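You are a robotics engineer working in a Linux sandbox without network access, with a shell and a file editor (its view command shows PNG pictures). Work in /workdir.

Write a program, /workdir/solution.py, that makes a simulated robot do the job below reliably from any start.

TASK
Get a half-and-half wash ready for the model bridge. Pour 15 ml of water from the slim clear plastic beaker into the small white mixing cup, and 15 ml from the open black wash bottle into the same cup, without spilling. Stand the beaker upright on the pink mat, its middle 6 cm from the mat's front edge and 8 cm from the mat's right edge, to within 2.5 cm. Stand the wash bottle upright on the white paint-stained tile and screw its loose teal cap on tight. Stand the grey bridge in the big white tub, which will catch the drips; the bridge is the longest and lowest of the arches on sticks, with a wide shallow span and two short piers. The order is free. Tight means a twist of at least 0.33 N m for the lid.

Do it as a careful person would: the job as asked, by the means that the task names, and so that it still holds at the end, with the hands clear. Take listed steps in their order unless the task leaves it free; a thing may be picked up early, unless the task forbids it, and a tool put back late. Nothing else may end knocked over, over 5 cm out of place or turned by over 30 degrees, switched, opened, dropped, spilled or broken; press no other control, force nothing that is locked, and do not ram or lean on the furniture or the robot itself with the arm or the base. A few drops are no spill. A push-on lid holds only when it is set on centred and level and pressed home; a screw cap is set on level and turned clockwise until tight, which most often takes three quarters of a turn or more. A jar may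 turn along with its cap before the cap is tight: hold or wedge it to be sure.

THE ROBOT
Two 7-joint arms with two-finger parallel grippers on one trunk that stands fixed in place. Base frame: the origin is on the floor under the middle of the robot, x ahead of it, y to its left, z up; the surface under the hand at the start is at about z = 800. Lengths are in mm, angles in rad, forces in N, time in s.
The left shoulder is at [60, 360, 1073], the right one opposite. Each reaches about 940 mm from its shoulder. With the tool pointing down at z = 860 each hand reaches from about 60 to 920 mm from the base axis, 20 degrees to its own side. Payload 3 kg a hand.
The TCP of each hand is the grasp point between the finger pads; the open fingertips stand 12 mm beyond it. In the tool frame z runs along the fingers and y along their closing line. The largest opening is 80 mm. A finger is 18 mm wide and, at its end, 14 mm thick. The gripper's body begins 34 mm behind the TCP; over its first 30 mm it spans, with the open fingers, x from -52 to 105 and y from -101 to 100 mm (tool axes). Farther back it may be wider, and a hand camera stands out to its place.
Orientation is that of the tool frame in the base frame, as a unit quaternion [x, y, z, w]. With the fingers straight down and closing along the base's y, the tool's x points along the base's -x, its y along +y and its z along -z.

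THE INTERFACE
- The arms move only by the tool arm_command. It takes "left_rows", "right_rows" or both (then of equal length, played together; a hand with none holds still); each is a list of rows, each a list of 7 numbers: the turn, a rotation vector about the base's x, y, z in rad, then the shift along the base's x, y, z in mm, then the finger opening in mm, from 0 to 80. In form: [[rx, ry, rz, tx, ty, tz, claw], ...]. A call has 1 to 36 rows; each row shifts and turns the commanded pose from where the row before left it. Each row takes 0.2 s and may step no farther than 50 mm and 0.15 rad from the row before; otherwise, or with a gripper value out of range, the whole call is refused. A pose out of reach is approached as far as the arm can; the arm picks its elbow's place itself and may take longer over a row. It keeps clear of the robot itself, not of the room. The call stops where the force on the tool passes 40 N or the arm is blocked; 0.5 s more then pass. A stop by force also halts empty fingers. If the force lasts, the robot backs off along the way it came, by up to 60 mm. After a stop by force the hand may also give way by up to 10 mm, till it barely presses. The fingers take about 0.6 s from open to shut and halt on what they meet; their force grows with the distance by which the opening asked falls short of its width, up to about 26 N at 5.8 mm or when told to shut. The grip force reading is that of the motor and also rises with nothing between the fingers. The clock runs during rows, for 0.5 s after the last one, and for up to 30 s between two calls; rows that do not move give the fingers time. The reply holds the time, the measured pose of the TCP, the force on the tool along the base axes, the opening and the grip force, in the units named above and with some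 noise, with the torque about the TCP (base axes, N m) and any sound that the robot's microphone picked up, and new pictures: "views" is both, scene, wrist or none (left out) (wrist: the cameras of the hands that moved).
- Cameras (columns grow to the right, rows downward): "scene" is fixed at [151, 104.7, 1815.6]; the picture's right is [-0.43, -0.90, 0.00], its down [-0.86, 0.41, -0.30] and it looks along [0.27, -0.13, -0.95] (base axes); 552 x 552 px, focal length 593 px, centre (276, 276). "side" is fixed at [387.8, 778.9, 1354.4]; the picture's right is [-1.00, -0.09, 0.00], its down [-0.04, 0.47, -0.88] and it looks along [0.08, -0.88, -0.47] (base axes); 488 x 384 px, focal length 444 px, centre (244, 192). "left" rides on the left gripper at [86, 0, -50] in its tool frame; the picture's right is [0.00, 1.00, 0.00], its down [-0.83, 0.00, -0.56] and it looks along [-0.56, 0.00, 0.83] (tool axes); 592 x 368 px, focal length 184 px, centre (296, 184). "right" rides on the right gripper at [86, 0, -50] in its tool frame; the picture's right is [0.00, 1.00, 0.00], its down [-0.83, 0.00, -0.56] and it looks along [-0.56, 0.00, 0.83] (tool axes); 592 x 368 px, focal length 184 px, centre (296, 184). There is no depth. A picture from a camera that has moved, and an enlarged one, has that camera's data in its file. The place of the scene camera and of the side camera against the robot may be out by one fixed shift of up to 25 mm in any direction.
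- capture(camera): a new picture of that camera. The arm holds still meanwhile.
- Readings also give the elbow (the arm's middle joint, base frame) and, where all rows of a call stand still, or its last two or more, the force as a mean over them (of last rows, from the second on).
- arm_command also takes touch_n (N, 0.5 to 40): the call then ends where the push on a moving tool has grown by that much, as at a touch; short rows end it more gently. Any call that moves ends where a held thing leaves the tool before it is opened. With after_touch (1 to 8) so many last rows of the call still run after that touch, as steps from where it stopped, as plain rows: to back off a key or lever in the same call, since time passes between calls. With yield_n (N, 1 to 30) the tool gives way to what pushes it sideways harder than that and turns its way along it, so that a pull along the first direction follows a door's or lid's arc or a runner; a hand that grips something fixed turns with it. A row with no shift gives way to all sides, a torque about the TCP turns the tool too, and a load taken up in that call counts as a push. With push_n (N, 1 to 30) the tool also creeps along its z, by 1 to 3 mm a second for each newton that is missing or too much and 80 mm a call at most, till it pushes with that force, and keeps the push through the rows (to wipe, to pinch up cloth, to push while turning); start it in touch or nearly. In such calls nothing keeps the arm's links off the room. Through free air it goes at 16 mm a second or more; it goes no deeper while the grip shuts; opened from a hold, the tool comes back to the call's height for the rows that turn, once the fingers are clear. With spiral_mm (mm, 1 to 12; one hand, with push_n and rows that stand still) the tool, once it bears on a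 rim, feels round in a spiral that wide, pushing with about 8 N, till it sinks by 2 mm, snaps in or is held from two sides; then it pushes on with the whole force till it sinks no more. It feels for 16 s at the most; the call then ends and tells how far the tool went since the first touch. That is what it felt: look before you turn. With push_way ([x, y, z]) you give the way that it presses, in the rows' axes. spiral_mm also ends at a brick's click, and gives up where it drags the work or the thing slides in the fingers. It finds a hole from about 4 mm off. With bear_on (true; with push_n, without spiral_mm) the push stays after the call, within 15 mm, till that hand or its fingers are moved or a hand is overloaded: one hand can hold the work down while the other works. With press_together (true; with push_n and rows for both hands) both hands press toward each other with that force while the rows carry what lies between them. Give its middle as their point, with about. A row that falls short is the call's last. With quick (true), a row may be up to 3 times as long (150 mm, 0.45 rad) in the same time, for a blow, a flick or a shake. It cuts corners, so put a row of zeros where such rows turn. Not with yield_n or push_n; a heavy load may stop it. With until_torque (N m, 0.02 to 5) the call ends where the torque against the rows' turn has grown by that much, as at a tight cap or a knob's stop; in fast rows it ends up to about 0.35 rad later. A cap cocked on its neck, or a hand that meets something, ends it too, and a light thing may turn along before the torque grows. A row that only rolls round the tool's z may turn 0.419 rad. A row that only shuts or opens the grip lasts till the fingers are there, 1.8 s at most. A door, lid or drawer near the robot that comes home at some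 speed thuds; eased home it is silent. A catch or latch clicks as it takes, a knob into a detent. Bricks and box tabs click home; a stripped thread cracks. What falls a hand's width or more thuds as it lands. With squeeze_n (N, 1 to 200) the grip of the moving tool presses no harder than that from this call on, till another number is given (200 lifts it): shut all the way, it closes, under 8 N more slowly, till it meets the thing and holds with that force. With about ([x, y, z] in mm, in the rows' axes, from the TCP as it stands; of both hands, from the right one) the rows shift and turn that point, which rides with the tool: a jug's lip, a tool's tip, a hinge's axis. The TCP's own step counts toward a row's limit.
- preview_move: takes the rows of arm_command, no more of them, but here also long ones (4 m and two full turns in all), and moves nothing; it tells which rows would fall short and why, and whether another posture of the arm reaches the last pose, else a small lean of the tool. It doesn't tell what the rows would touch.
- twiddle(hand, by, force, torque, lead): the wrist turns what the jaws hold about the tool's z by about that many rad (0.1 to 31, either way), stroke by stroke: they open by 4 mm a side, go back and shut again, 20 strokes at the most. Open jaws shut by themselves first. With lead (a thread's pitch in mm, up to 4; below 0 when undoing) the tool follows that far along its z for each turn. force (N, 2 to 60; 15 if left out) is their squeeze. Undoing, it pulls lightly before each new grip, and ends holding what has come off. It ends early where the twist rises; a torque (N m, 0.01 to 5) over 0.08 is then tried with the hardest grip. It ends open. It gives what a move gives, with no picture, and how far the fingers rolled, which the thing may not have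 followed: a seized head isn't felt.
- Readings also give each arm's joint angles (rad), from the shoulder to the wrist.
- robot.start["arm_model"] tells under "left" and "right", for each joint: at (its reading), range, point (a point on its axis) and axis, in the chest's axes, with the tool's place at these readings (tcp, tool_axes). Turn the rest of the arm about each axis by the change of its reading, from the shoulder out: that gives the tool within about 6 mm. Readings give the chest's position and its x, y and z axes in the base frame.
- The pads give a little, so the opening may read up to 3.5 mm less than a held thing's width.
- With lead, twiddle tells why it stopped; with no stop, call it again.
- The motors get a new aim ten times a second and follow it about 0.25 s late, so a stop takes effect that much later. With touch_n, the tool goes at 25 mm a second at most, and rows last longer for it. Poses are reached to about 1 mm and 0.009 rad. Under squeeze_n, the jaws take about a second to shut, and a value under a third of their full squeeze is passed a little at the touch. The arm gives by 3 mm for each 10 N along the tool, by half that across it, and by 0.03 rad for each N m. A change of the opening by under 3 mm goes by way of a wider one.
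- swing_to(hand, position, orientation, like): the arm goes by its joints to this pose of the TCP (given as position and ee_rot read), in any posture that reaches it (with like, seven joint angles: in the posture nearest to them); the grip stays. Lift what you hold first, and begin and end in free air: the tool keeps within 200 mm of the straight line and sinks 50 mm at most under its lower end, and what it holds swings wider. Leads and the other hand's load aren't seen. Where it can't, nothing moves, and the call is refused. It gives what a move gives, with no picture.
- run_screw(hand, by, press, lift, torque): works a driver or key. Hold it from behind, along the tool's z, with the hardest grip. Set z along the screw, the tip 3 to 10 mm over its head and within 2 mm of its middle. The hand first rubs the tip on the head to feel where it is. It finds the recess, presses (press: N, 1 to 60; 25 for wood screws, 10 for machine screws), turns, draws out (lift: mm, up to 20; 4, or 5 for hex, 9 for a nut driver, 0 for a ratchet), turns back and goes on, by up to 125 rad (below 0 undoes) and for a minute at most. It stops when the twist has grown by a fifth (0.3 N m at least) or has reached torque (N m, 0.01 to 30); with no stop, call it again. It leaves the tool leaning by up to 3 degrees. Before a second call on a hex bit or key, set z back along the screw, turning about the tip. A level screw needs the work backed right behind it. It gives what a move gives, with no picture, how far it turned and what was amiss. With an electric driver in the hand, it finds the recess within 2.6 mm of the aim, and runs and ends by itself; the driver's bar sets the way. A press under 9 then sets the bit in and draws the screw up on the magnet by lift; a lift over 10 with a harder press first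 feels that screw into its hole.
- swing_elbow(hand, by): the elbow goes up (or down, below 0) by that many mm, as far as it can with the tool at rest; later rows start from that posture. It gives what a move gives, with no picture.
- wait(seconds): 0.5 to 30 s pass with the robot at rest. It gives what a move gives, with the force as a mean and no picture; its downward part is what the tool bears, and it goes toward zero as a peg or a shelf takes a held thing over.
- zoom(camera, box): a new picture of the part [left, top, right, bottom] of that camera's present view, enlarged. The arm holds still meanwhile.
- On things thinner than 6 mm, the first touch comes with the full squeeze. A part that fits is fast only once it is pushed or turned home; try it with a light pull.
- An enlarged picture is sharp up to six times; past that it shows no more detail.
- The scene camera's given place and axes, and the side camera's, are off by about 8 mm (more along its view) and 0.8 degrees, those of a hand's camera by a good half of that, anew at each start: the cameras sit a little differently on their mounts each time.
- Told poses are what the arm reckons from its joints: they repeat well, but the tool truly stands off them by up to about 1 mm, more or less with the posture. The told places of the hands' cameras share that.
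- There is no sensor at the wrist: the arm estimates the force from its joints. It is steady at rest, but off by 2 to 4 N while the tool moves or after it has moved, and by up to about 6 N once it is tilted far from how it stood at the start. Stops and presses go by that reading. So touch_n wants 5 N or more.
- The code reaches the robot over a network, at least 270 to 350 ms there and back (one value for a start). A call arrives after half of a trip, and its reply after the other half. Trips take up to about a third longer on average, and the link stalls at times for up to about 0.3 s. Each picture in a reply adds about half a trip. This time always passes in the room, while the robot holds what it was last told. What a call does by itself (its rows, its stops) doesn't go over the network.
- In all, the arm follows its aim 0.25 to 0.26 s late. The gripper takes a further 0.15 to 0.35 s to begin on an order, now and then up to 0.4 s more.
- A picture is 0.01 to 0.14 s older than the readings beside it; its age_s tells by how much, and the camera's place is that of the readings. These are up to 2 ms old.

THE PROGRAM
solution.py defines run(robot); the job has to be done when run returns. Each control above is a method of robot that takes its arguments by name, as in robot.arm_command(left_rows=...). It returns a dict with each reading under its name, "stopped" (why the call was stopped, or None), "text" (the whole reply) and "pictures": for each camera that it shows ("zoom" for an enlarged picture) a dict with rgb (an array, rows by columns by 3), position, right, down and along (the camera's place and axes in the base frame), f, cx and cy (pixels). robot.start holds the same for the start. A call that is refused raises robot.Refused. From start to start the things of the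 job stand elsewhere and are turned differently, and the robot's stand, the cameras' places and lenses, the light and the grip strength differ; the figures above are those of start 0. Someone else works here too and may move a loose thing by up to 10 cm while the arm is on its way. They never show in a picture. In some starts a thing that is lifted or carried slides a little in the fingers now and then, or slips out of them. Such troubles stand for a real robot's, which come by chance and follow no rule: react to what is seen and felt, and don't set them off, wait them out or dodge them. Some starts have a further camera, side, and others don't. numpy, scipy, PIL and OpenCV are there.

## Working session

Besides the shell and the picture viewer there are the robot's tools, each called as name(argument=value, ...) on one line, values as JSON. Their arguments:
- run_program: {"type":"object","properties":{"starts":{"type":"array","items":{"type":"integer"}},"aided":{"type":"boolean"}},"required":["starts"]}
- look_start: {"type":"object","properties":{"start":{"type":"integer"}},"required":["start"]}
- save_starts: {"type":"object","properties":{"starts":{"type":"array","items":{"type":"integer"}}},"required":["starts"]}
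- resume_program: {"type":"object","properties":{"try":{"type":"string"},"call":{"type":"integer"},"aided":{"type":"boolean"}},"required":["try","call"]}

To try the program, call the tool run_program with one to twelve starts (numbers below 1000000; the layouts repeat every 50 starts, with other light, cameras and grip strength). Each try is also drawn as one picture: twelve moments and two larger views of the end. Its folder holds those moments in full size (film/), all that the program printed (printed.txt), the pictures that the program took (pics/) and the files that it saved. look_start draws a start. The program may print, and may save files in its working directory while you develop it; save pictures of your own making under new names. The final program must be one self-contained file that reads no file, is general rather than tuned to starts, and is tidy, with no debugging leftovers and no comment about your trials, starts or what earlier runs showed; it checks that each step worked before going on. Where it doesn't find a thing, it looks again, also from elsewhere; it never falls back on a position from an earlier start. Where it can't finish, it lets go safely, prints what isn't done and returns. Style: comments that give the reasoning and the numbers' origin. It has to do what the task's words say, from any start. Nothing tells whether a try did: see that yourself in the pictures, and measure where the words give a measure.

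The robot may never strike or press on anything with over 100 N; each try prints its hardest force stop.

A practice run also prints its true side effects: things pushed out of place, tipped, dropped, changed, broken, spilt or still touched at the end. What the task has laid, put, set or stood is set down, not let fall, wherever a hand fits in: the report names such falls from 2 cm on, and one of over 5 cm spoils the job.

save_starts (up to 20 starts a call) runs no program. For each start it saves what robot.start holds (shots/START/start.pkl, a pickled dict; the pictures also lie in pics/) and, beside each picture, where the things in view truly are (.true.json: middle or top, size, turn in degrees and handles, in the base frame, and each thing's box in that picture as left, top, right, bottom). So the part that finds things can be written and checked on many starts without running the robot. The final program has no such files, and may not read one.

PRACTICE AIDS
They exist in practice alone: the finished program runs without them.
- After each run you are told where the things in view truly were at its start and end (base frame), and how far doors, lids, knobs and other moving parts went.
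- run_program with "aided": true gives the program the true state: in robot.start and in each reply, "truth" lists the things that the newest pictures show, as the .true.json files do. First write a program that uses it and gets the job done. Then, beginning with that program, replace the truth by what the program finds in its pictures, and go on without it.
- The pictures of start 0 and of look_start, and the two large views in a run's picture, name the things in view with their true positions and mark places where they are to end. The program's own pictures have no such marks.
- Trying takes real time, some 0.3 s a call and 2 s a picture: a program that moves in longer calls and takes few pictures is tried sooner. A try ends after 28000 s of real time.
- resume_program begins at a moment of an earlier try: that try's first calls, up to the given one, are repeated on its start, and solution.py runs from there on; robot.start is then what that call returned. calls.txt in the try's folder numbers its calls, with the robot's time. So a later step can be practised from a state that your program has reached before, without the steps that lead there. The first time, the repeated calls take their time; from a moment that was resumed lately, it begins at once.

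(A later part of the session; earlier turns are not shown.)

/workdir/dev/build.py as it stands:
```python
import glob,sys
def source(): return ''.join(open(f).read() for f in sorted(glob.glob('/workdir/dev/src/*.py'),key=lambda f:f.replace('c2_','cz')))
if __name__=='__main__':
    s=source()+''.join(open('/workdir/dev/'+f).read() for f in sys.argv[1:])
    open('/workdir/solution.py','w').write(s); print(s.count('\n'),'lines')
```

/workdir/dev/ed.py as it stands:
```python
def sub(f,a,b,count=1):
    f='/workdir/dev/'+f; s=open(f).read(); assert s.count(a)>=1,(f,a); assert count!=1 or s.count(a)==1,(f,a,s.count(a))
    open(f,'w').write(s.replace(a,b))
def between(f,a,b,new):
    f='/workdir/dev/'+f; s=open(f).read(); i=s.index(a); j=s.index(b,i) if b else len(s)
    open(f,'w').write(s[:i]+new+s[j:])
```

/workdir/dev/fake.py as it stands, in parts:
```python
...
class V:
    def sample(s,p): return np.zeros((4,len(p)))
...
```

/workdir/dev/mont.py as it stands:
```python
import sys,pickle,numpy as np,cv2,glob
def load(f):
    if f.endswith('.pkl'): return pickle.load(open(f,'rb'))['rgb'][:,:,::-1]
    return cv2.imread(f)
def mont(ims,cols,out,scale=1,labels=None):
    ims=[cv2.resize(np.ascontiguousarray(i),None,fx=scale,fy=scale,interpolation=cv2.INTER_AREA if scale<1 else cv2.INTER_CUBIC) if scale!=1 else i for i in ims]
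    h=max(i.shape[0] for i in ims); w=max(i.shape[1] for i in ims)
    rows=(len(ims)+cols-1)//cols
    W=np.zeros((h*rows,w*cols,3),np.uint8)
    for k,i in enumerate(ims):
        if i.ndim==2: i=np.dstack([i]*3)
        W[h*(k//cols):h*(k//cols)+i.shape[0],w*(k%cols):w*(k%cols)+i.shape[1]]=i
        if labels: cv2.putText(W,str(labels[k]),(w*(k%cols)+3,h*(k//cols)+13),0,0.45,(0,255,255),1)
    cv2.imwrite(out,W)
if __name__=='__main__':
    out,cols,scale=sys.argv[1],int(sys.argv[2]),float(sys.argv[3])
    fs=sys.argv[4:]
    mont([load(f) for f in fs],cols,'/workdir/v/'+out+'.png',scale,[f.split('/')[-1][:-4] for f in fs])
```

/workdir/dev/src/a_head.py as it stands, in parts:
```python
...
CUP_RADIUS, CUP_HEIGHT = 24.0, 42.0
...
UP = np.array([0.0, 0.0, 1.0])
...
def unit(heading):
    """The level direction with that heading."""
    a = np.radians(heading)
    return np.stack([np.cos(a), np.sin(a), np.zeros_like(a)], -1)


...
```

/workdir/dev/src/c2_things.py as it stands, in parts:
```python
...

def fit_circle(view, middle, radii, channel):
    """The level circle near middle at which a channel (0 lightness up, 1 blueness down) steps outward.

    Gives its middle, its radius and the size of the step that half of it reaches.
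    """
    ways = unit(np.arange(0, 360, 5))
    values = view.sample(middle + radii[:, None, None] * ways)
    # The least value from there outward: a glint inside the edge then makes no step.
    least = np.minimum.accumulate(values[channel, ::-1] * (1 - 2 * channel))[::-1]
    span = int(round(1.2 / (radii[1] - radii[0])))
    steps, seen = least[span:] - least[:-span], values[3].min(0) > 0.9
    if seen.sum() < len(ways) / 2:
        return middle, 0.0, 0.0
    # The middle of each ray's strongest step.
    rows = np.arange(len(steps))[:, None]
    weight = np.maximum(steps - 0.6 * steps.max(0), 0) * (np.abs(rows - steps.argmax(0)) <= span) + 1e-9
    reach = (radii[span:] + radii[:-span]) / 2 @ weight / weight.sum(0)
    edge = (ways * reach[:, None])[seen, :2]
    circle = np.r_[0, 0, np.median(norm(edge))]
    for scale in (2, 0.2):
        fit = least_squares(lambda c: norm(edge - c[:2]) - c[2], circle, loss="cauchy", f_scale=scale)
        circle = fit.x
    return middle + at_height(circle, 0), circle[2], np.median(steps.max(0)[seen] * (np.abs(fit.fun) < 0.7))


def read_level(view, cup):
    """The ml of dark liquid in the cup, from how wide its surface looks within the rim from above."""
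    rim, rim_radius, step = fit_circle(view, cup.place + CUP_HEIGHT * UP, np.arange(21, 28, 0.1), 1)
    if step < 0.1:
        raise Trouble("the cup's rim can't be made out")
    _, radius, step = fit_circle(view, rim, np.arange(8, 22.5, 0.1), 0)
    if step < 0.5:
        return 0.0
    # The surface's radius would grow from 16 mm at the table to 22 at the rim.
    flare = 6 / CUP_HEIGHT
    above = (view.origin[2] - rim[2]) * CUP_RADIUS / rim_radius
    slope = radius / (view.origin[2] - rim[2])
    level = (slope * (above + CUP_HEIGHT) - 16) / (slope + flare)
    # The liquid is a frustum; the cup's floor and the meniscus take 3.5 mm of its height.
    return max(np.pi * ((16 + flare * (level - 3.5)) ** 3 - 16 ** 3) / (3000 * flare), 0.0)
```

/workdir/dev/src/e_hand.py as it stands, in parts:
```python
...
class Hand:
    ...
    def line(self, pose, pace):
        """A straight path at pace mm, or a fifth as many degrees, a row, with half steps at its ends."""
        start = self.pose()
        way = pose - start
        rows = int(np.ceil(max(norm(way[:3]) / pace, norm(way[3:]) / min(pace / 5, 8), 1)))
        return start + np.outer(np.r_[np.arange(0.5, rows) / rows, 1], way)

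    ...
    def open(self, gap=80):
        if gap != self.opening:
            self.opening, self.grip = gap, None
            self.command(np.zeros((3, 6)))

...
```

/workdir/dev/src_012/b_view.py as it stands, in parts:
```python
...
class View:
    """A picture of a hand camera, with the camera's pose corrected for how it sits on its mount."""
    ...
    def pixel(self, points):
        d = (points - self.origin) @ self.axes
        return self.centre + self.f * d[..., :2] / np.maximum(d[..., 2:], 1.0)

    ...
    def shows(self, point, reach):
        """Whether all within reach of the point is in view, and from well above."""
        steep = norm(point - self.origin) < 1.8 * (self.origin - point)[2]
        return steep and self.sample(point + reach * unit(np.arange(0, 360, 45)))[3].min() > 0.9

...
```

View /workdir/v/z.png

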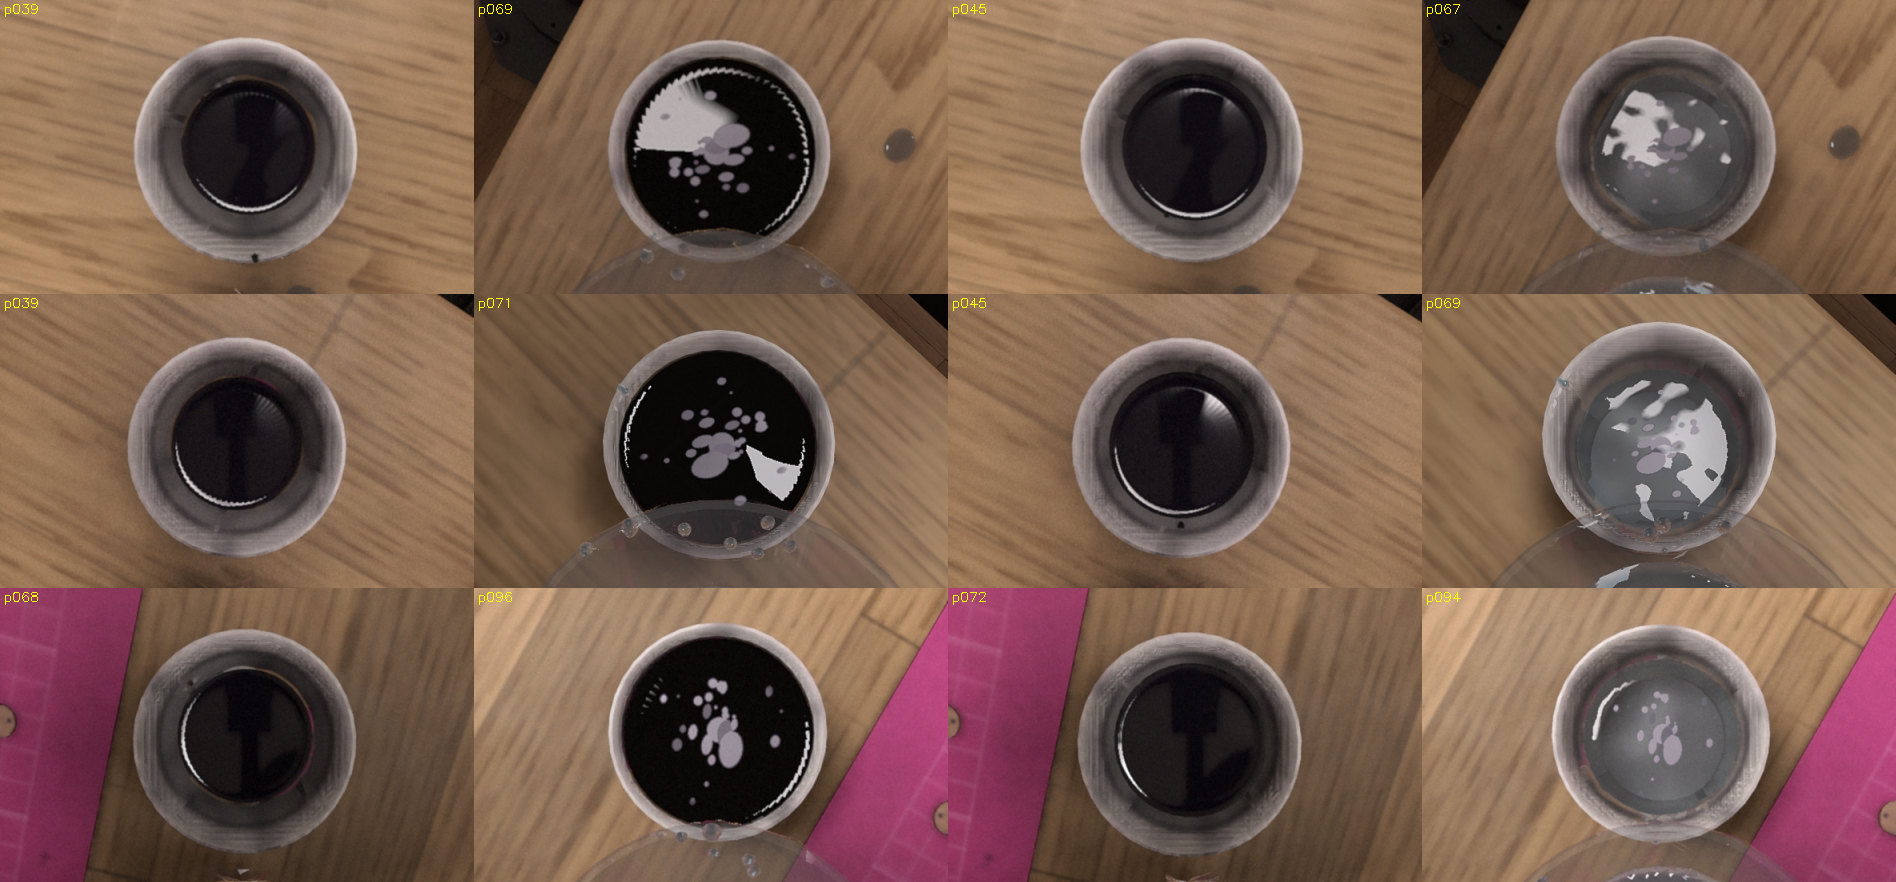

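```bash
cd /workdir/dev; cat > t1.py <<'E'
import pickle,glob
from build import source
exec(source())
from mont import mont
ims=[];lab=[]
for f in ['103/p067','111/p069','122/p094','122/p096','122/p072']:
    P=pickle.load(open('../runs/015_start%s.pkl'%f,'rb'))
    v=View(P,P['mount'],P['wood'],53); c=P['known']['cup'][0]
    rim,rr,_=fit_circle(v,c+42*UP,np.arange(21,28,.1),1)
    r=np.arange(10,26,.05); pts=rim+r[None,:,None]*unit(np.arange(0,360,1.))[:,None]
    im=cv2.remap(P['rgb'],v.pixel(pts).astype(np.float32),None,cv2.INTER_CUBIC)
    val=v.sample(pts); b=np.uint8(np.clip((val[1]-.1)/.8,0,1)*255)
    im=np.vstack([np.uint8(np.clip(im*1.4,0,255)),np.dstack([b]*3)])
    for k in range(10,26): cv2.line(im,((k-10)*20,352),((k-10)*20,368 if k%5==0 else 358),(255,255,0))
    ims.append(im[:,:,::-1]); lab.append(f+' %s'%np.round(v.origin-c))
mont(ims,5,'../v/lv2.png',1,lab)
E
python3 t1.py; ls ../runs/006_start0 ../runs/006_start0/pics | tr '\n' ' ' | cut -c1-1500; cut -c1-110 ../runs/006_start0/printed.txt | head -50
```

```text
../runs/006_start0: calls.txt film film.png pics printed.txt solution.py x_a0.pkl x_a1.pkl x_a2.pkl x_b42.pkl x_b44.pkl x_b46.pkl x_b48.pkl x_b50.pkl x_b52.pkl x_b54.pkl x_b54w.pkl x_b_end.pkl x_b_side.pkl x_c0.pkl x_c1.pkl x_c2.pkl x_d62.pkl x_d68.pkl x_d72.pkl x_d75.pkl x_d78.pkl x_d81.pkl x_d_end.pkl x_e.pkl  ../runs/006_start0/pics: 000_left.json 000_left.png 000_right.json 000_right.png 000_scene.json 000_scene.png 000_side.json 000_side.png 005_right.json 005_right.png 009_right.json 009_right.png 011_right.json 011_right.png 017_zoom.json 017_zoom.png 019_zoom.json 019_zoom.png 021_zoom.json 021_zoom.png 024_zoom.json 024_zoom.png 026_zoom.json 026_zoom.png 028_zoom.json 028_zoom.png 031_zoom.json 031_zoom.png 033_zoom.json 033_zoom.png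 034_zoom.json 034_zoom.png 037_zoom.json 037_zoom.png 049_right.json 049_right.png 053_right.json 053_right.png 055_right.json 055_right.png 061_zoom.json 061_zoom.png 063_zoom.json 063_zoom.png 066_zoom.json 066_zoom.png 068_zoom.json 068_zoom.png 071_zoom.json 071_zoom.png 073_zoom.json 073_zoom.png 076_zoom.json 076_zoom.png 086_right.json 086_right.png 
go left [ 399.4  400.3 1100.1] err [-0.6  0.3  0.1] 0.26 q [0.122, -0.695, -0.211, 2.621, -0.141, 1.206, 0.009
go right [ 334.9 -367.2  970.8] err [-0.1  0.8  0.8] 0.26 q [-0.244, -0.314, -0.349, 2.822, 0.773, 1.405, 0.56
go right [ 335.2 -363.1  869.3] err [ 0.2 -0.1 -0.7] 0.2 q [-0.185, 0.061, -0.337, 2.786, 0.948, 1.264, 0.26] 
go right [ 334.6 -317.9  850.7] err [-0.4  0.1  0.7] 0.39 q [-0.112, 0.089, -0.255, 2.831, 1.112, 1.187, 0.218
grip right 0 53.3 26.0 [-1.8, 1.5, -0.9] None
go right [ 335.3 -317.8  905.1] err [0.3 0.2 0.1] 0.02 q [-0.133, -0.141, -0.272, 2.885, 0.998, 1.234, 0.396] 
{'name': 'water beaker', 'centre': [336.0, -317.0, 890.0], 'size': [56.0, 55.0, 72.0], 'yaw': 70.0, 'tilt': 0,
go right [ 437.2 -270.5  895.4] err [0.2 0.4 0.3] 0.24 q [0.026, 0.01, -0.106, 2.667, 1.171, 1.019, 0.55] F [-
go right [ 437.5 -274.4  861.5] err [ 0.5 -0.2 -0.1] 0.31 q [0.14, -0.007, 0.021, 2.728, 0.918, 0.538, 0.908] 
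go right [ 436.8 -274.   860.6] err [-0.2  0.2 -0.5] 0.27 q [0.155, -0.014, 0.038, 2.745, 0.815, 0.473, 1.018]
{'name': 'water beaker', 'centre': [437.0, -283.0, 849.0], 'size': [56.0, 55.0, 72.0], 'yaw': 64.0, 'tilt': 42
go right [ 436.7 -274.5  862. ] err [-0.3 -0.4 -0.3] 0.26 q [0.155, -0.019, 0.044, 2.749, 0.745, 0.466, 1.091]
{'name': 'water beaker', 'centre': [437.0, -284.0, 851.0], 'size': [56.0, 55.0, 72.0], 'yaw': 63.0, 'tilt': 44
go right [ 437.  -274.1  863.8] err [ 0.  -0.2  0.3] 0.35 q [0.161, -0.03, 0.052, 2.759, 0.693, 0.438, 1.147] 
{'name': 'water beaker', 'centre': [437.0, -284.0, 853.0], 'size': [56.0, 55.0, 72.0], 'yaw': 62.0, 'tilt': 46
go right [ 437.3 -273.8  864.1] err [ 0.3 -0.  -0.6] 0.44 q [0.157, -0.03, 0.058, 2.759, 0.606, 0.435, 1.234] 
{'name': 'water beaker', 'centre': [437.0, -284.0, 854.0], 'size': [56.0, 55.0, 72.0], 'yaw': 62.0, 'tilt': 48
go right [ 436.9 -272.9  866.6] err [-0.1  0.6  0.7] 0.41 q [0.157, -0.044, 0.068, 2.773, 0.534, 0.41, 1.306] 
{'name': 'water beaker', 'centre': [437.0, -284.0, 857.0], 'size': [56.0, 55.0, 72.0], 'yaw': 60.0, 'tilt': 50
go right [ 436.8 -273.4  866.8] err [-0.2 -0.1 -0.3] 0.26 q [0.15, -0.044, 0.075, 2.772, 0.445, 0.414, 1.382] 
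{'name': 'water beaker', 'centre': [437.0, -284.0, 857.0], 'size': [56.0, 55.0, 72.0], 'yaw': 60.0, 'tilt': 52
go right [ 437.  -272.9  868.3] err [ 0.   0.1 -0. ] 0.32 q [0.143, -0.051, 0.084, 2.775, 0.368, 0.412, 1.463]
{'name': 'water beaker', 'centre': [437.0, -284.0, 859.0], 'size': [56.0, 55.0, 72.0], 'yaw': 59.0, 'tilt': 53
go right [ 436.7 -274.4  861.6] err [-0.3 -0.2  0. ] 0.26 q [0.147, -0.009, 0.017, 2.731, 0.901, 0.531, 0.923]
go right [ 437.1 -294.8  900. ] err [0.1 0.7 0. ] 0.15 q [-0.056, 0.091, -0.178, 2.615, 1.162, 1.239, 0.445] F
go right [ 560.4 -320.4  890. ] err [ 0.4 -0.4  0. ] 0.23 q [-0.079, 0.386, -0.162, 2.204, 1.157, 1.321, 0.545
go right [ 559.5 -320.   858. ] err [-0.5  0.   0. ] 0.23 q [-0.084, 0.459, -0.152, 2.187, 1.183, 1.3, 0.492] 
STOP stopped in row 4 (right hand): the force on the tool changed by as much as was asked; the commanded pose 
go right [ 559.9 -319.2  852.5] err [-0.1  0.8  4.5] 0.36 q [-0.086, 0.475, -0.15, 2.176, 1.18, 1.3, 0.483] F 
time: 52.2
left_position: [399.7, 399.8, 1100.4]
left_ee_rot: [0.0, 1.0, 0.0, 0.0]
left_force: [0.2, 1.2, -1.6]
left_ft_torque: [0.11, 0.01, -0.01]
left_finger_gap: 80.0
left_grip_force: 0.1
left_joint angles: [0.122, -0.693, -0.208, 2.62, -0.141, 1.208, 0.012]
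left_elbow: [-76.2, 393.9, 1368.0]
right_position: [559.9, -319.2, 852.5]
right_ee_rot: [0.604, 0.608, 0.363, -0.365]
right_force: [-1.1, 1.2, 0.4]
right_ft_torque: [-0.28, -0.1, -0.05]
right_finger_gap: 53.3
right_grip_force: 25.4
right_joint angles: [-0.086, 0.475, -0.15, 2.176, 1.18, 1.3, 0.483]
right_elbow: [275.1, -391.0, 1317.0]
right joints allow a turn about the tool's z of: [1.571, -4.189]
chest position: [0.0, 0.0, 1073.2]
chest axes: [[1.0, 0.0, 0.0], [0.0, 1.0, 0.0], [0.0, 0.0, 1.0]]
stopped in row 4 (right hand): the force on the tool changed by as much as was asked; the commanded pose now l
```

View /workdir/v/lv2.png

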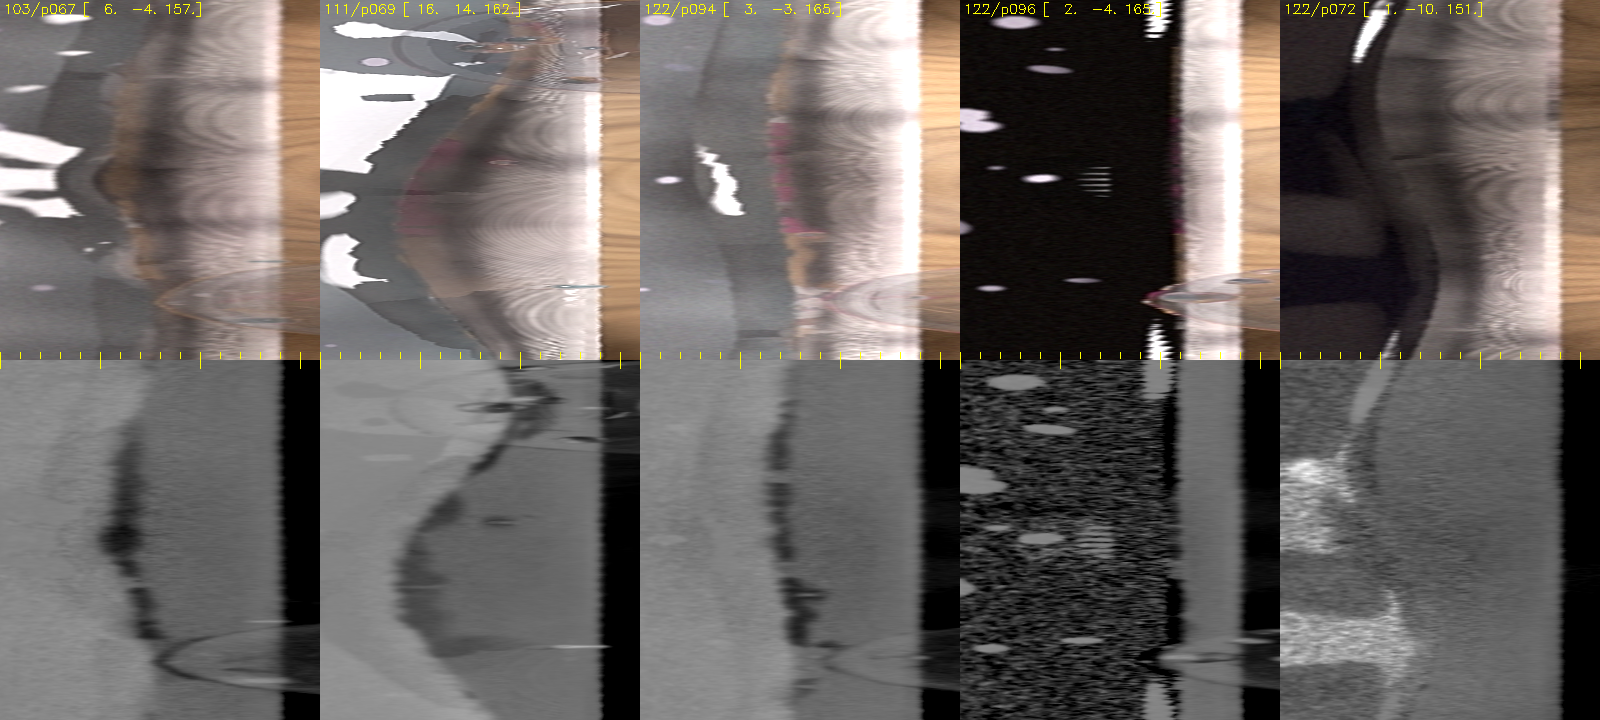

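```bash
cd /workdir/dev; python3 - <<'E'
from ed import *
sub('src/c2_things.py','''    # The least value from there outward: a glint inside the edge then makes no step.
    least = np.minimum.accumulate(values[channel, ::-1] * (1 - 2 * channel))[::-1]
''','''    # The least lightness from there outward: a glint inside the edge then makes no step.
    rising = -values[1] if by_colour else np.minimum.accumulate(values[0, ::-1])[::-1]
''')
sub('src/c2_things.py','least[span:] - least[:-span]','rising[span:] - rising[:-span]')
sub('src/c2_things.py','''radii, channel):
    """The level circle near middle at which a channel (0 lightness up, 1 blueness down) steps outward.''','''radii, by_colour):
    """The level circle near middle that is darker inside than out or, by colour, bluer.''')
between('src/c2_things.py','    """The ml of dark','    # The surface\'s radius','''    """The ml in the cup, from how wide its surface looks within the rim from above; None if none shows."""
    rim, rim_radius, step = fit_circle(view, cup.place + CUP_HEIGHT * UP, np.arange(21, 28, 0.1), True)
    if step < 0.1:
        return None
    # The wash is darker than the cup by 0.7 or more. Water on top of it may look clear, and bluer by 0.2.
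    for by_colour, least in ((False, 0.45), (True, 0.08)):
        _, radius, step = fit_circle(view, rim, np.arange(8, 22.5, 0.1), by_colour)
        if step > least:
            break
    else:
        return None
''')
E
cat > lv.py <<'E'
import pickle,glob,sys
from build import source
exec(source())
_f=fit_circle
def fit_circle(*a):
    r=_f(*a); print('   (%.2f %.2f)'%r[1:],end=''); return r
for f in sorted(glob.glob('../runs/%s/p*.pkl'%sys.argv[1])):
    P=pickle.load(open(f,'rb'))
    if 'close_up' in P['where'] and 'pour' in ' '.join(P['where']):
        v=View(P,P['mount'],P['wood'],P['state'][P['side']+'_finger_gap'])
        class C: place=P['known']['cup'][0]
        print(f[-12:],end=''); print(' ',read_level(v,C),np.round(v.origin-C.place))
E
python3 lv.py '015*'; cat > lg.sh <<'E'
#!/bin/bash
# lg.sh run from to [width]
awk -v a=$2 -v b=$3 '$1+0>0{n=$1+0} n>=a&&n<=b' /workdir/runs/$1/log.txt | sed -e "s/ q \[[^]]*\]//" -e 's/ T [^g]*g / g /' | cut -c1-${4:-170}
E
chmod +x lg.sh; for s in 103 111 122 135; do echo == $s; grep -E "HELD" ../runs/015_start$s/log.txt | sed -e 's/ [a-z_/]* [lr] //' | cut -c1-60 | tr '\n' ';' ; echo; done;  ./lg.sh 015_start135 23 30; ./lg.sh 015_start122 23 31
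```

```text
103/p039.pkl   (24.05 0.39)   (14.10 0.94)  9.24748072244592 [ -8.   2. 142.]
103/p041.pkl   (24.08 0.39)   (15.10 0.84)  13.455930861987547 [ -8.   2. 143.]
103/p043.pkl   (24.08 0.39)   (15.21 0.82)  14.061419939907598 [ -8.   1. 142.]
103/p045.pkl   (24.14 0.38)   (15.51 0.83)  15.087414976672328 [ -8.   2. 143.]
103/p067.pkl   (24.06 0.39)   (19.40 0.44)   (16.50 0.20)  18.205246483005382 [  6.  -4. 157.]
103/p069.pkl   (24.07 0.39)   (20.36 2.30)  35.428653482971015 [  6.  -2. 156.]
111/p039.pkl   (24.12 0.39)   (14.21 0.90)  8.001138449200432 [ -7.  -4. 155.]
111/p041.pkl   (24.12 0.38)   (15.40 0.89)  13.282173123008118 [ -7.  -4. 155.]
111/p043.pkl   (24.14 0.39)   (15.56 0.90)  13.955212932408392 [ -7.  -3. 155.]
111/p045.pkl   (24.16 0.39)   (15.86 0.92)  15.166649832062836 [ -6.  -4. 156.]
111/p069.pkl   (24.04 0.37)   (19.54 0.40)   (16.61 0.20)  18.213895908775097 [ 16.  14. 162.]
111/p071.pkl   (23.96 0.39)   (20.18 2.11)  34.72381040902929 [ 17.  12. 163.]
122/p068.pkl   (24.08 0.41)   (13.83 0.84)  6.898149569503612 [  1.  -9. 151.]
122/p070.pkl   (24.04 0.41)   (15.12 0.72)  12.725207244291909 [  1.  -9. 151.]
122/p072.pkl   (24.09 0.41)   (15.57 0.68)  14.590010539124481 [  1. -10. 151.]
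122/p094.pkl   (24.05 0.36)   (19.51 0.41)   (16.92 0.19)  19.451061442122647 [  3.  -3. 165.]
122/p096.pkl   (24.09 0.37)   (20.87 2.41)  37.370615433623364 [  2.  -4. 165.]
== 103
35 HELD [ 0.5 -0.3 -1.6] tilt 40/40;37 HELD [ 0.4  0.1 -1.2] tilt 41/40;39 HELD [ 0.7 -0.  -1.9] tilt 40/40;41 HELD [ 0.2 -0.4 -1.1] tilt 40/40;43 HELD [ 0.4 -0.2 -0.9] tilt 40/40;45 HELD [ 0.  -0.6 -1.2] tilt 40/40;63 HELD [ 0.6 -0.3  0.4] tilt 30/30;65 HELD [ 1.1 -0.5  1. ] tilt 30/30;67 HELD [0.6 0.5 1.4] tilt 30/30;69 HELD [1.6 0.2 1.5] tilt 30/30;106 HELD [ 2.  -0.7  0.4] tilt 0/-0;221 HELD [ 0.8  1.5 -0.9] tilt 5/0;223 HELD [ 0.6  2.  -0.5] tilt 58/57;225 HELD [0.7 0.6 1.5] tilt 56/57;
== 111
35 HELD [-0.   0.3 -0.6] tilt 39/40;37 HELD [-0.5 -0.1 -0.8] tilt 39/40;39 HELD [-0.9  0.  -0.9] tilt 40/40;41 HELD [-0.1  0.4 -0.8] tilt 39/40;43 HELD [-0.8  0.3 -0.4] tilt 40/40;45 HELD [-0.6  0.3 -1.1] tilt 39/40;65 HELD [-0.5 -0.4 -0.3] tilt 30/30;67 HELD [-0.2  0.  -0.6] tilt 30/30;69 HELD [-0.5  0.2  0.5] tilt 30/30;71 HELD [-0.4 -0.1  0.2] tilt 30/30;113 HELD [ 0.1 -0.4 -1.6] tilt 0/-0;128 HELD [-2.  -0.1 -1.3] tilt 1/-0;147 HELD [ 2.4  0.  -1.9] tilt 1/-0;185 HELD [ 0.8  0.9 -0.8] tilt 5/-0;228 HELD [ 0.9  1.5 -0.1] tilt 5/-0;273 HELD [ 0.5  1.2 -4. ] tilt 4/-0;318 HELD [ 1.3  1.2 -0. ] tilt 6/0;
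== 122
64 HELD [ 1.7 -0.2  0.4] tilt 41/40;66 HELD [ 1.4 -0.3  0.2] tilt 41/40;68 HELD [1.4 0.  0.6] tilt 40/40;70 HELD [ 0.5 -0.3 -0. ] tilt 40/40;72 HELD [ 1.3 -0.3  0.2] tilt 40/40;90 HELD [ 1.   0.1 -0.8] tilt 30/30;92 HELD [ 0.1 -0.3 -0.4] tilt 30/30;94 HELD [-0.   0.1  0. ] tilt 30/30;96 HELD [-0.2  0.8  0. ] tilt 30/30;119 HELD [-0.7 -0.5  0.1] tilt 1/0;135 HELD [ 0.7 -0.3  0.7] tilt 0/0;151 HELD [ 0.4  0.4 -1. ] tilt 1/-0;189 HELD [ 1.1  1.6 -0.9] tilt 5/-0;191 HELD [ 0.7  1.7 -1. ] tilt 59/57;193 HELD [1.1 1.6 2.8] tilt 53/57;
== 135
130 HELD [0.4 0.4 1.4] tilt 1/-0;146 HELD [-0.1  0.8  1.3] tilt 0/0;163 HELD [-4.5 -1.1  1.4] tilt 4/-0;199 HELD [ 0.   1.6 -0.9] tilt 5/0;201 HELD [ 0.2  1.2 -1.2] tilt 58/57;203 HELD [-0.1  0.6  2.9] tilt 52/57;
23 survey/tour/picture r 
    plan right ['home'] 2 0.1s [[120.0, 10.0]]
24 tour/park/swing r 46.0 [250.6, -680.0, 1100.7] F [1.0, 0.2, -0.6] g 79.9 0.1 
    search tub 10 35000 [494.1 206.8 800. ] 0 0.90 err [ 0.1 -0.2]
    search tile 10 35000 [356.1 -58.6 800. ] 8 1.00 err [ 0.1 -0.6]
    search cap 10 34269 [369.7 169.3 800. ] 0 0.98 err [-0.3 -0.7]
    search bottle 10 33952 [ 511.  -228.3  800. ] 0 0.58 err [ 0.  -1.3]
    search cup 10 33596 [ 353.7 -179.7  800. ] 0 0.96 err [-0.3 -0.7]
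    search beaker 10 33211 [ 419.6 -282.4  800. ] 0 1.00 err [ 0.6 -0.4]
    plan right ['hover', 'upright', 'above'] 27 3.5s [[165.0, 62.0], [180.0, 62.0], [210.0, 62.0]]
25 fetch/take/swing r 65.1 [581.8, -247.8, 944.3] F [-1.0, 1.4, -2.1] g 79.9 0.1 
26 fetch/take/go r 66.5 [582.4, -247.2, 945.5] F [-1.3, 1.3, -2.4] g 79.9 0.0 
27 take/look/picture r 
    search bottle 1 25 [ 505.3 -226.4  800. ] 0 0.17 err [-5.7  0.6]
    search bottle 1 3635 [ 505.3 -226.4  800. ] 0 0.17 err [-5.7  0.6]
28 recover/go r 68.5 [582.5, -247.0, 959.9] F [0.7, 0.3, -2.4] g 79.9 0.1 
    plan right ['home'] 2 0.1s [[120.0, 10.0]]
29 recover/park/swing r 72.6 [249.9, -680.3, 1099.4] F [0.5, 1.5, 0.1] g 79.9 0.0 
    plan left [0, 1, 2, 3] 11 0.4s [[180.0, 10.0], [100.0, 15.0], [260.0, 22.0], [170.0, 12.0]]
30 survey/tour/swing l 75.5 [359.9, 120.2, 1099.8] F [0.7, -0.7, -1.0] g 79.9 0.0 
23 survey/tour/picture r 
    plan right ['home'] 2 0.1s [[120.0, 10.0]]
24 tour/park/swing r 46.8 [250.7, -679.7, 1100.0] F [0.7, -0.6, 0.3] g 80.0 0.1 
    search tub 10 35000 [445.5 452.1 800. ] 0 0.94 err [-0.5  1.1]
    search tile 10 35000 [358.5  74.7 800. ] 63 1.00 err [-0.5  0.7]
    search cap 10 34271 [369.1 169.2 800. ] 0 0.97 err [-0.9 -0.8]
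    search bottle 10 33957 [ 395.6 -126.3  800. ] 0 0.73 err [-0.4  0.7]
    search cup 10 33599 [ 511.3 -200.6  800. ] 0 0.93 err [-0.7  0.4]
    search beaker 10 33212 [ 327.2 -455.3  800. ] 0 0.98 err [ 0.2 -0.3]
    plan right ['hover', 'upright', 'above'] 17 2.9s [[270.0, 62.0], [300.0, 62.0], [330.0, 62.0]]
25 fetch/take/swing r 63.5 [468.7, -433.0, 1037.7] F [2.2, -0.5, -0.5] g 80.0 0.1 
26 fetch/take/swing r 66.1 [396.1, -53.5, 944.7] F [-1.9, 1.7, 0.3] g 80.0 0.1 
27 fetch/take/go r 68.3 [395.1, -52.4, 945.6] F [-0.5, 2.2, 0.4] g 80.0 0.0 
28 take/look/picture r 
    search bottle 1 25 [ 395.1 -133.   800. ] 0 0.57 err [-0.9 -6. ]
    search bottle 1 3780 [ 395.1 -133.   800. ] 0 0.57 err [-0.9 -6. ]
    search cup 1 25 [ 511.  -200.1  800. ] 0 0.94 err [-1.   0.9]
29 fetch/take/go r 70.5 [395.0, -76.3, 889.5] F [0.3, 1.7, 0.5] g 80.0 0.1 
30 take/look/picture r 
    search bottle 1 25 [ 394.8 -124.1  800. ] 0 0.39 err [-1.2  2.9]
    search bottle 1 3779 [ 396.  -130.6  800. ] 0 0.40 err [ 0.  -3.6]
31 recover/go r 73.1 [394.6, -76.8, 959.8] F [-1.9, 4.4, -0.9] g 80.0 0.1 
    plan right ['home'] 2 0.1s [[120.0, 10.0]]
```

```bash
cd /workdir/dev; ./lg.sh 015_start111 77 79; ./lg.sh 015_start111 184 186;  ./lg.sh 015_start103 104 118 230; grep -E "search cap|CAP\[" ../runs/015_start103/log.txt | tail -12 | cut -c1-150; R=../runs/015_start; python3 mont.py a 3 1.05 ${R}135/p027.pkl ${R}122/p028.pkl ${R}122/p030.pkl ${R}111/p078.pkl ${R}111/p185.pkl ${R}103/p106.pkl ${R}122/p191.pkl ${R}122/p193.pkl ${R}122/p197.pkl
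```

```text
77 pour_water/set_down/go r 198.8 [557.2, -415.7, 960.5] F [-2.1, 2.4, -0.7] g 79.9 0.1 
78 pour_water/look/picture r 
    search beaker 1 25 [ 566.1 -422.   802. ] 0 0.44 err [ 8.1 -3. ]
    search beaker 1 3969 [ 566.1 -422.   802. ] 0 0.44 err [ 8.1 -3. ]
    plan right ['home'] 3 0.1s [[180.0, 10.0]]
79 recover/park/swing r 202.8 [249.7, -679.8, 1100.1] F [0.3, -2.5, -1.1] g 79.9 0.0 
    plan left [0, 1, 2, 3] 13 0.2s [[180.0, 10.0], [100.0, 15.0], [260.0, 22.0], [170.0, 12.0]]
184 stand_bridge/go l 431.6 [420.6, 295.4, 955.6] F [0.3, -1.7, 0.8] g 57.1 30.4  BRIDGE[451 330 942]90.0/5
185 stand_bridge/look/picture l  HELD [ 0.8  0.9 -0.8] tilt 5/-0
    search tub 1 25 [295.8 341.4 800. ] 0 0.31 err [-1.2  0.4]
    search tub 1 3969 [295.8 341.4 800. ] 0 0.31 err [-1.2  0.4]
186 recover/go l 433.5 [420.8, 295.6, 959.6] F [0.9, -0.2, 0.3] g 57.1 30.1  BRIDGE[451 330 946]90.0/5
104 fetch/take/go l 263.2 [332.6, 59.3, 939.2] F [0.9, 0.9, 0.6] g 32.8 30.4  CAP[331  59 933]-75.0/0
    plan left ['sight', 'meet'] 21 0.4s [[225.0, 0.0], [90.0, 0.0]]
105 close_bottle/start_thread/go l 266.6 [515.9, -190.1, 939.1] F [0.1, 0.0, 1.0] g 32.8 31.4  CAP[ 515 -191  933]-45.0/0
106 start_thread/look/picture l  HELD [ 2.  -0.7  0.4] tilt 0/-0
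    search bottle 1 25 [ 467.1 -239.9  800. ] 0 1.00 err [1.1 0.1]
    search tile 1 25 [434.8 -55.2 800. ] 28 1.00 err [-0.2  0.8]
107 close_bottle/start_thread/go l 269.3 [465.4, -239.6, 914.6] F [1.9, 0.6, 0.2] g 32.5 31.0  CAP[ 464 -241  908]-33.0/0
108 close_bottle/start_thread/lower l 271.4 [466.1, -240.3, 904.4] F [0.2, 0.2, 1.1] g 32.5 30.9 stopped in row 6 (left hand): touch CAP[ 464 -242  898]-33.0/0
109 close_bottle/start_thread/turn l 274.3 [466.1, -241.6, 904.5] F [2.3, -0.1, 7.1] g 32.5 30.6  BOTTLE[ 470 -250  845]-54.0/0 CAP[ 466 -240  898]-168.0/0
110 start_thread/grip_anew/open l 276.4 [466.0, -241.8, 904.5] F [1.4, -0.6, 0.1] g 46.7 0.1  CAP[ 454 -200  808]165.0/180
111 start_thread/grip_anew/turn l 278.9 [465.5, -240.3, 898.9] F [1.5, -1.0, -1.1] g 46.7 0.1  BOTTLE[ 470 -250  845]-54.0/1
112 start_thread/grip_anew/go l 280.4 [466.1, -240.0, 905.3] F [0.2, 0.3, -0.6] g 46.7 0.0  BOTTLE[ 471 -250  845]-54.0/0
113 start_thread/grip_anew/shut l 282.7 [466.1, -240.1, 905.0] F [-0.7, 1.0, 1.1] g 0.0 24.6 
114 recover/open l 284.6 [466.0, -240.1, 905.0] F [-1.2, 0.8, 1.1] g 44.7 0.0 
115 recover/go l 286.5 [465.6, -240.1, 960.1] F [-0.1, 0.1, -0.5] g 44.7 0.0 
116 recover/open l 288.7 [465.6, -240.1, 960.0] F [0.4, 0.6, -1.0] g 79.8 0.1 
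    plan left ['home'] 5 0.1s [[180.0, 10.0]]
117 recover/park/swing l 292.1 [560.0, 351.0, 1251.7] F [-0.9, -0.5, 0.3] g 79.8 0.1 
118 recover/park/swing l 295.6 [250.6, 680.2, 1100.4] F [0.6, 0.0, 0.0] g 79.8 0.0 
    plan left [0, 1, 2, 3] 11 0.2s [[180.0, 10.0], [100.0, 15.0], [260.0, 22.0], [170.0, 12.0]]
105 close_bottle/start_thread/go l 266.6 [515.9, -190.1, 939.1] q [0.98, 0.65, -0.13, 1.48, 0.09, 1.03, 1.61] F [0.1, 0.0, 1.0] T 0.02 -0.07 g 32.8 31
107 close_bottle/start_thread/go l 269.3 [465.4, -239.6, 914.6] q [1.06, 0.71, -0.11, 1.43, 0.08, 1.0, 1.72] F [1.9, 0.6, 0.2] T -0.08 -0.01 g 32.5 31
108 close_bottle/start_thread/lower l 271.4 [466.1, -240.3, 904.4] q [1.06, 0.73, -0.1, 1.43, 0.09, 0.99, 1.72] F [0.2, 0.2, 1.1] T 0.06 -0.02 g 32.5 
109 close_bottle/start_thread/turn l 274.3 [466.1, -241.6, 904.5] q [0.74, 0.75, 0.32, 1.42, -0.26, 1.0, -0.45] F [2.3, -0.1, 7.1] T -0.12 0.05 g 32.5
110 start_thread/grip_anew/open l 276.4 [466.0, -241.8, 904.5] q [0.74, 0.75, 0.32, 1.42, -0.26, 1.0, -0.45] F [1.4, -0.6, 0.1] T -0.13 0.07 g 46.7 0.
    search cap 8 34272 [ 456.  -201.4  800. ] 0 0.66 err [ 2.  -1.4]
    search cap 1 25 [ 457.3 -200.7  800. ] 0 0.30 err [ 3.3 -0.7]
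    search cap 1 3601 [ 457.3 -200.7  800. ] 0 0.30 err [ 3.3 -0.7]
    search cap 8 34269 [ 450.7 -203.9  800. ] 0 0.39 err [-3.3 -3.9]
    search cap 8 34271 [ 455.5 -203.1  800. ] 0 0.48 err [ 1.5 -3.1]
    search cap 1 25 [ 456.6 -197.5  800. ] 0 0.30 err [2.6 2.5]
    search cap 1 3596 [ 456.6 -197.5  800. ] 0 0.30 err [2.6 2.5]
```

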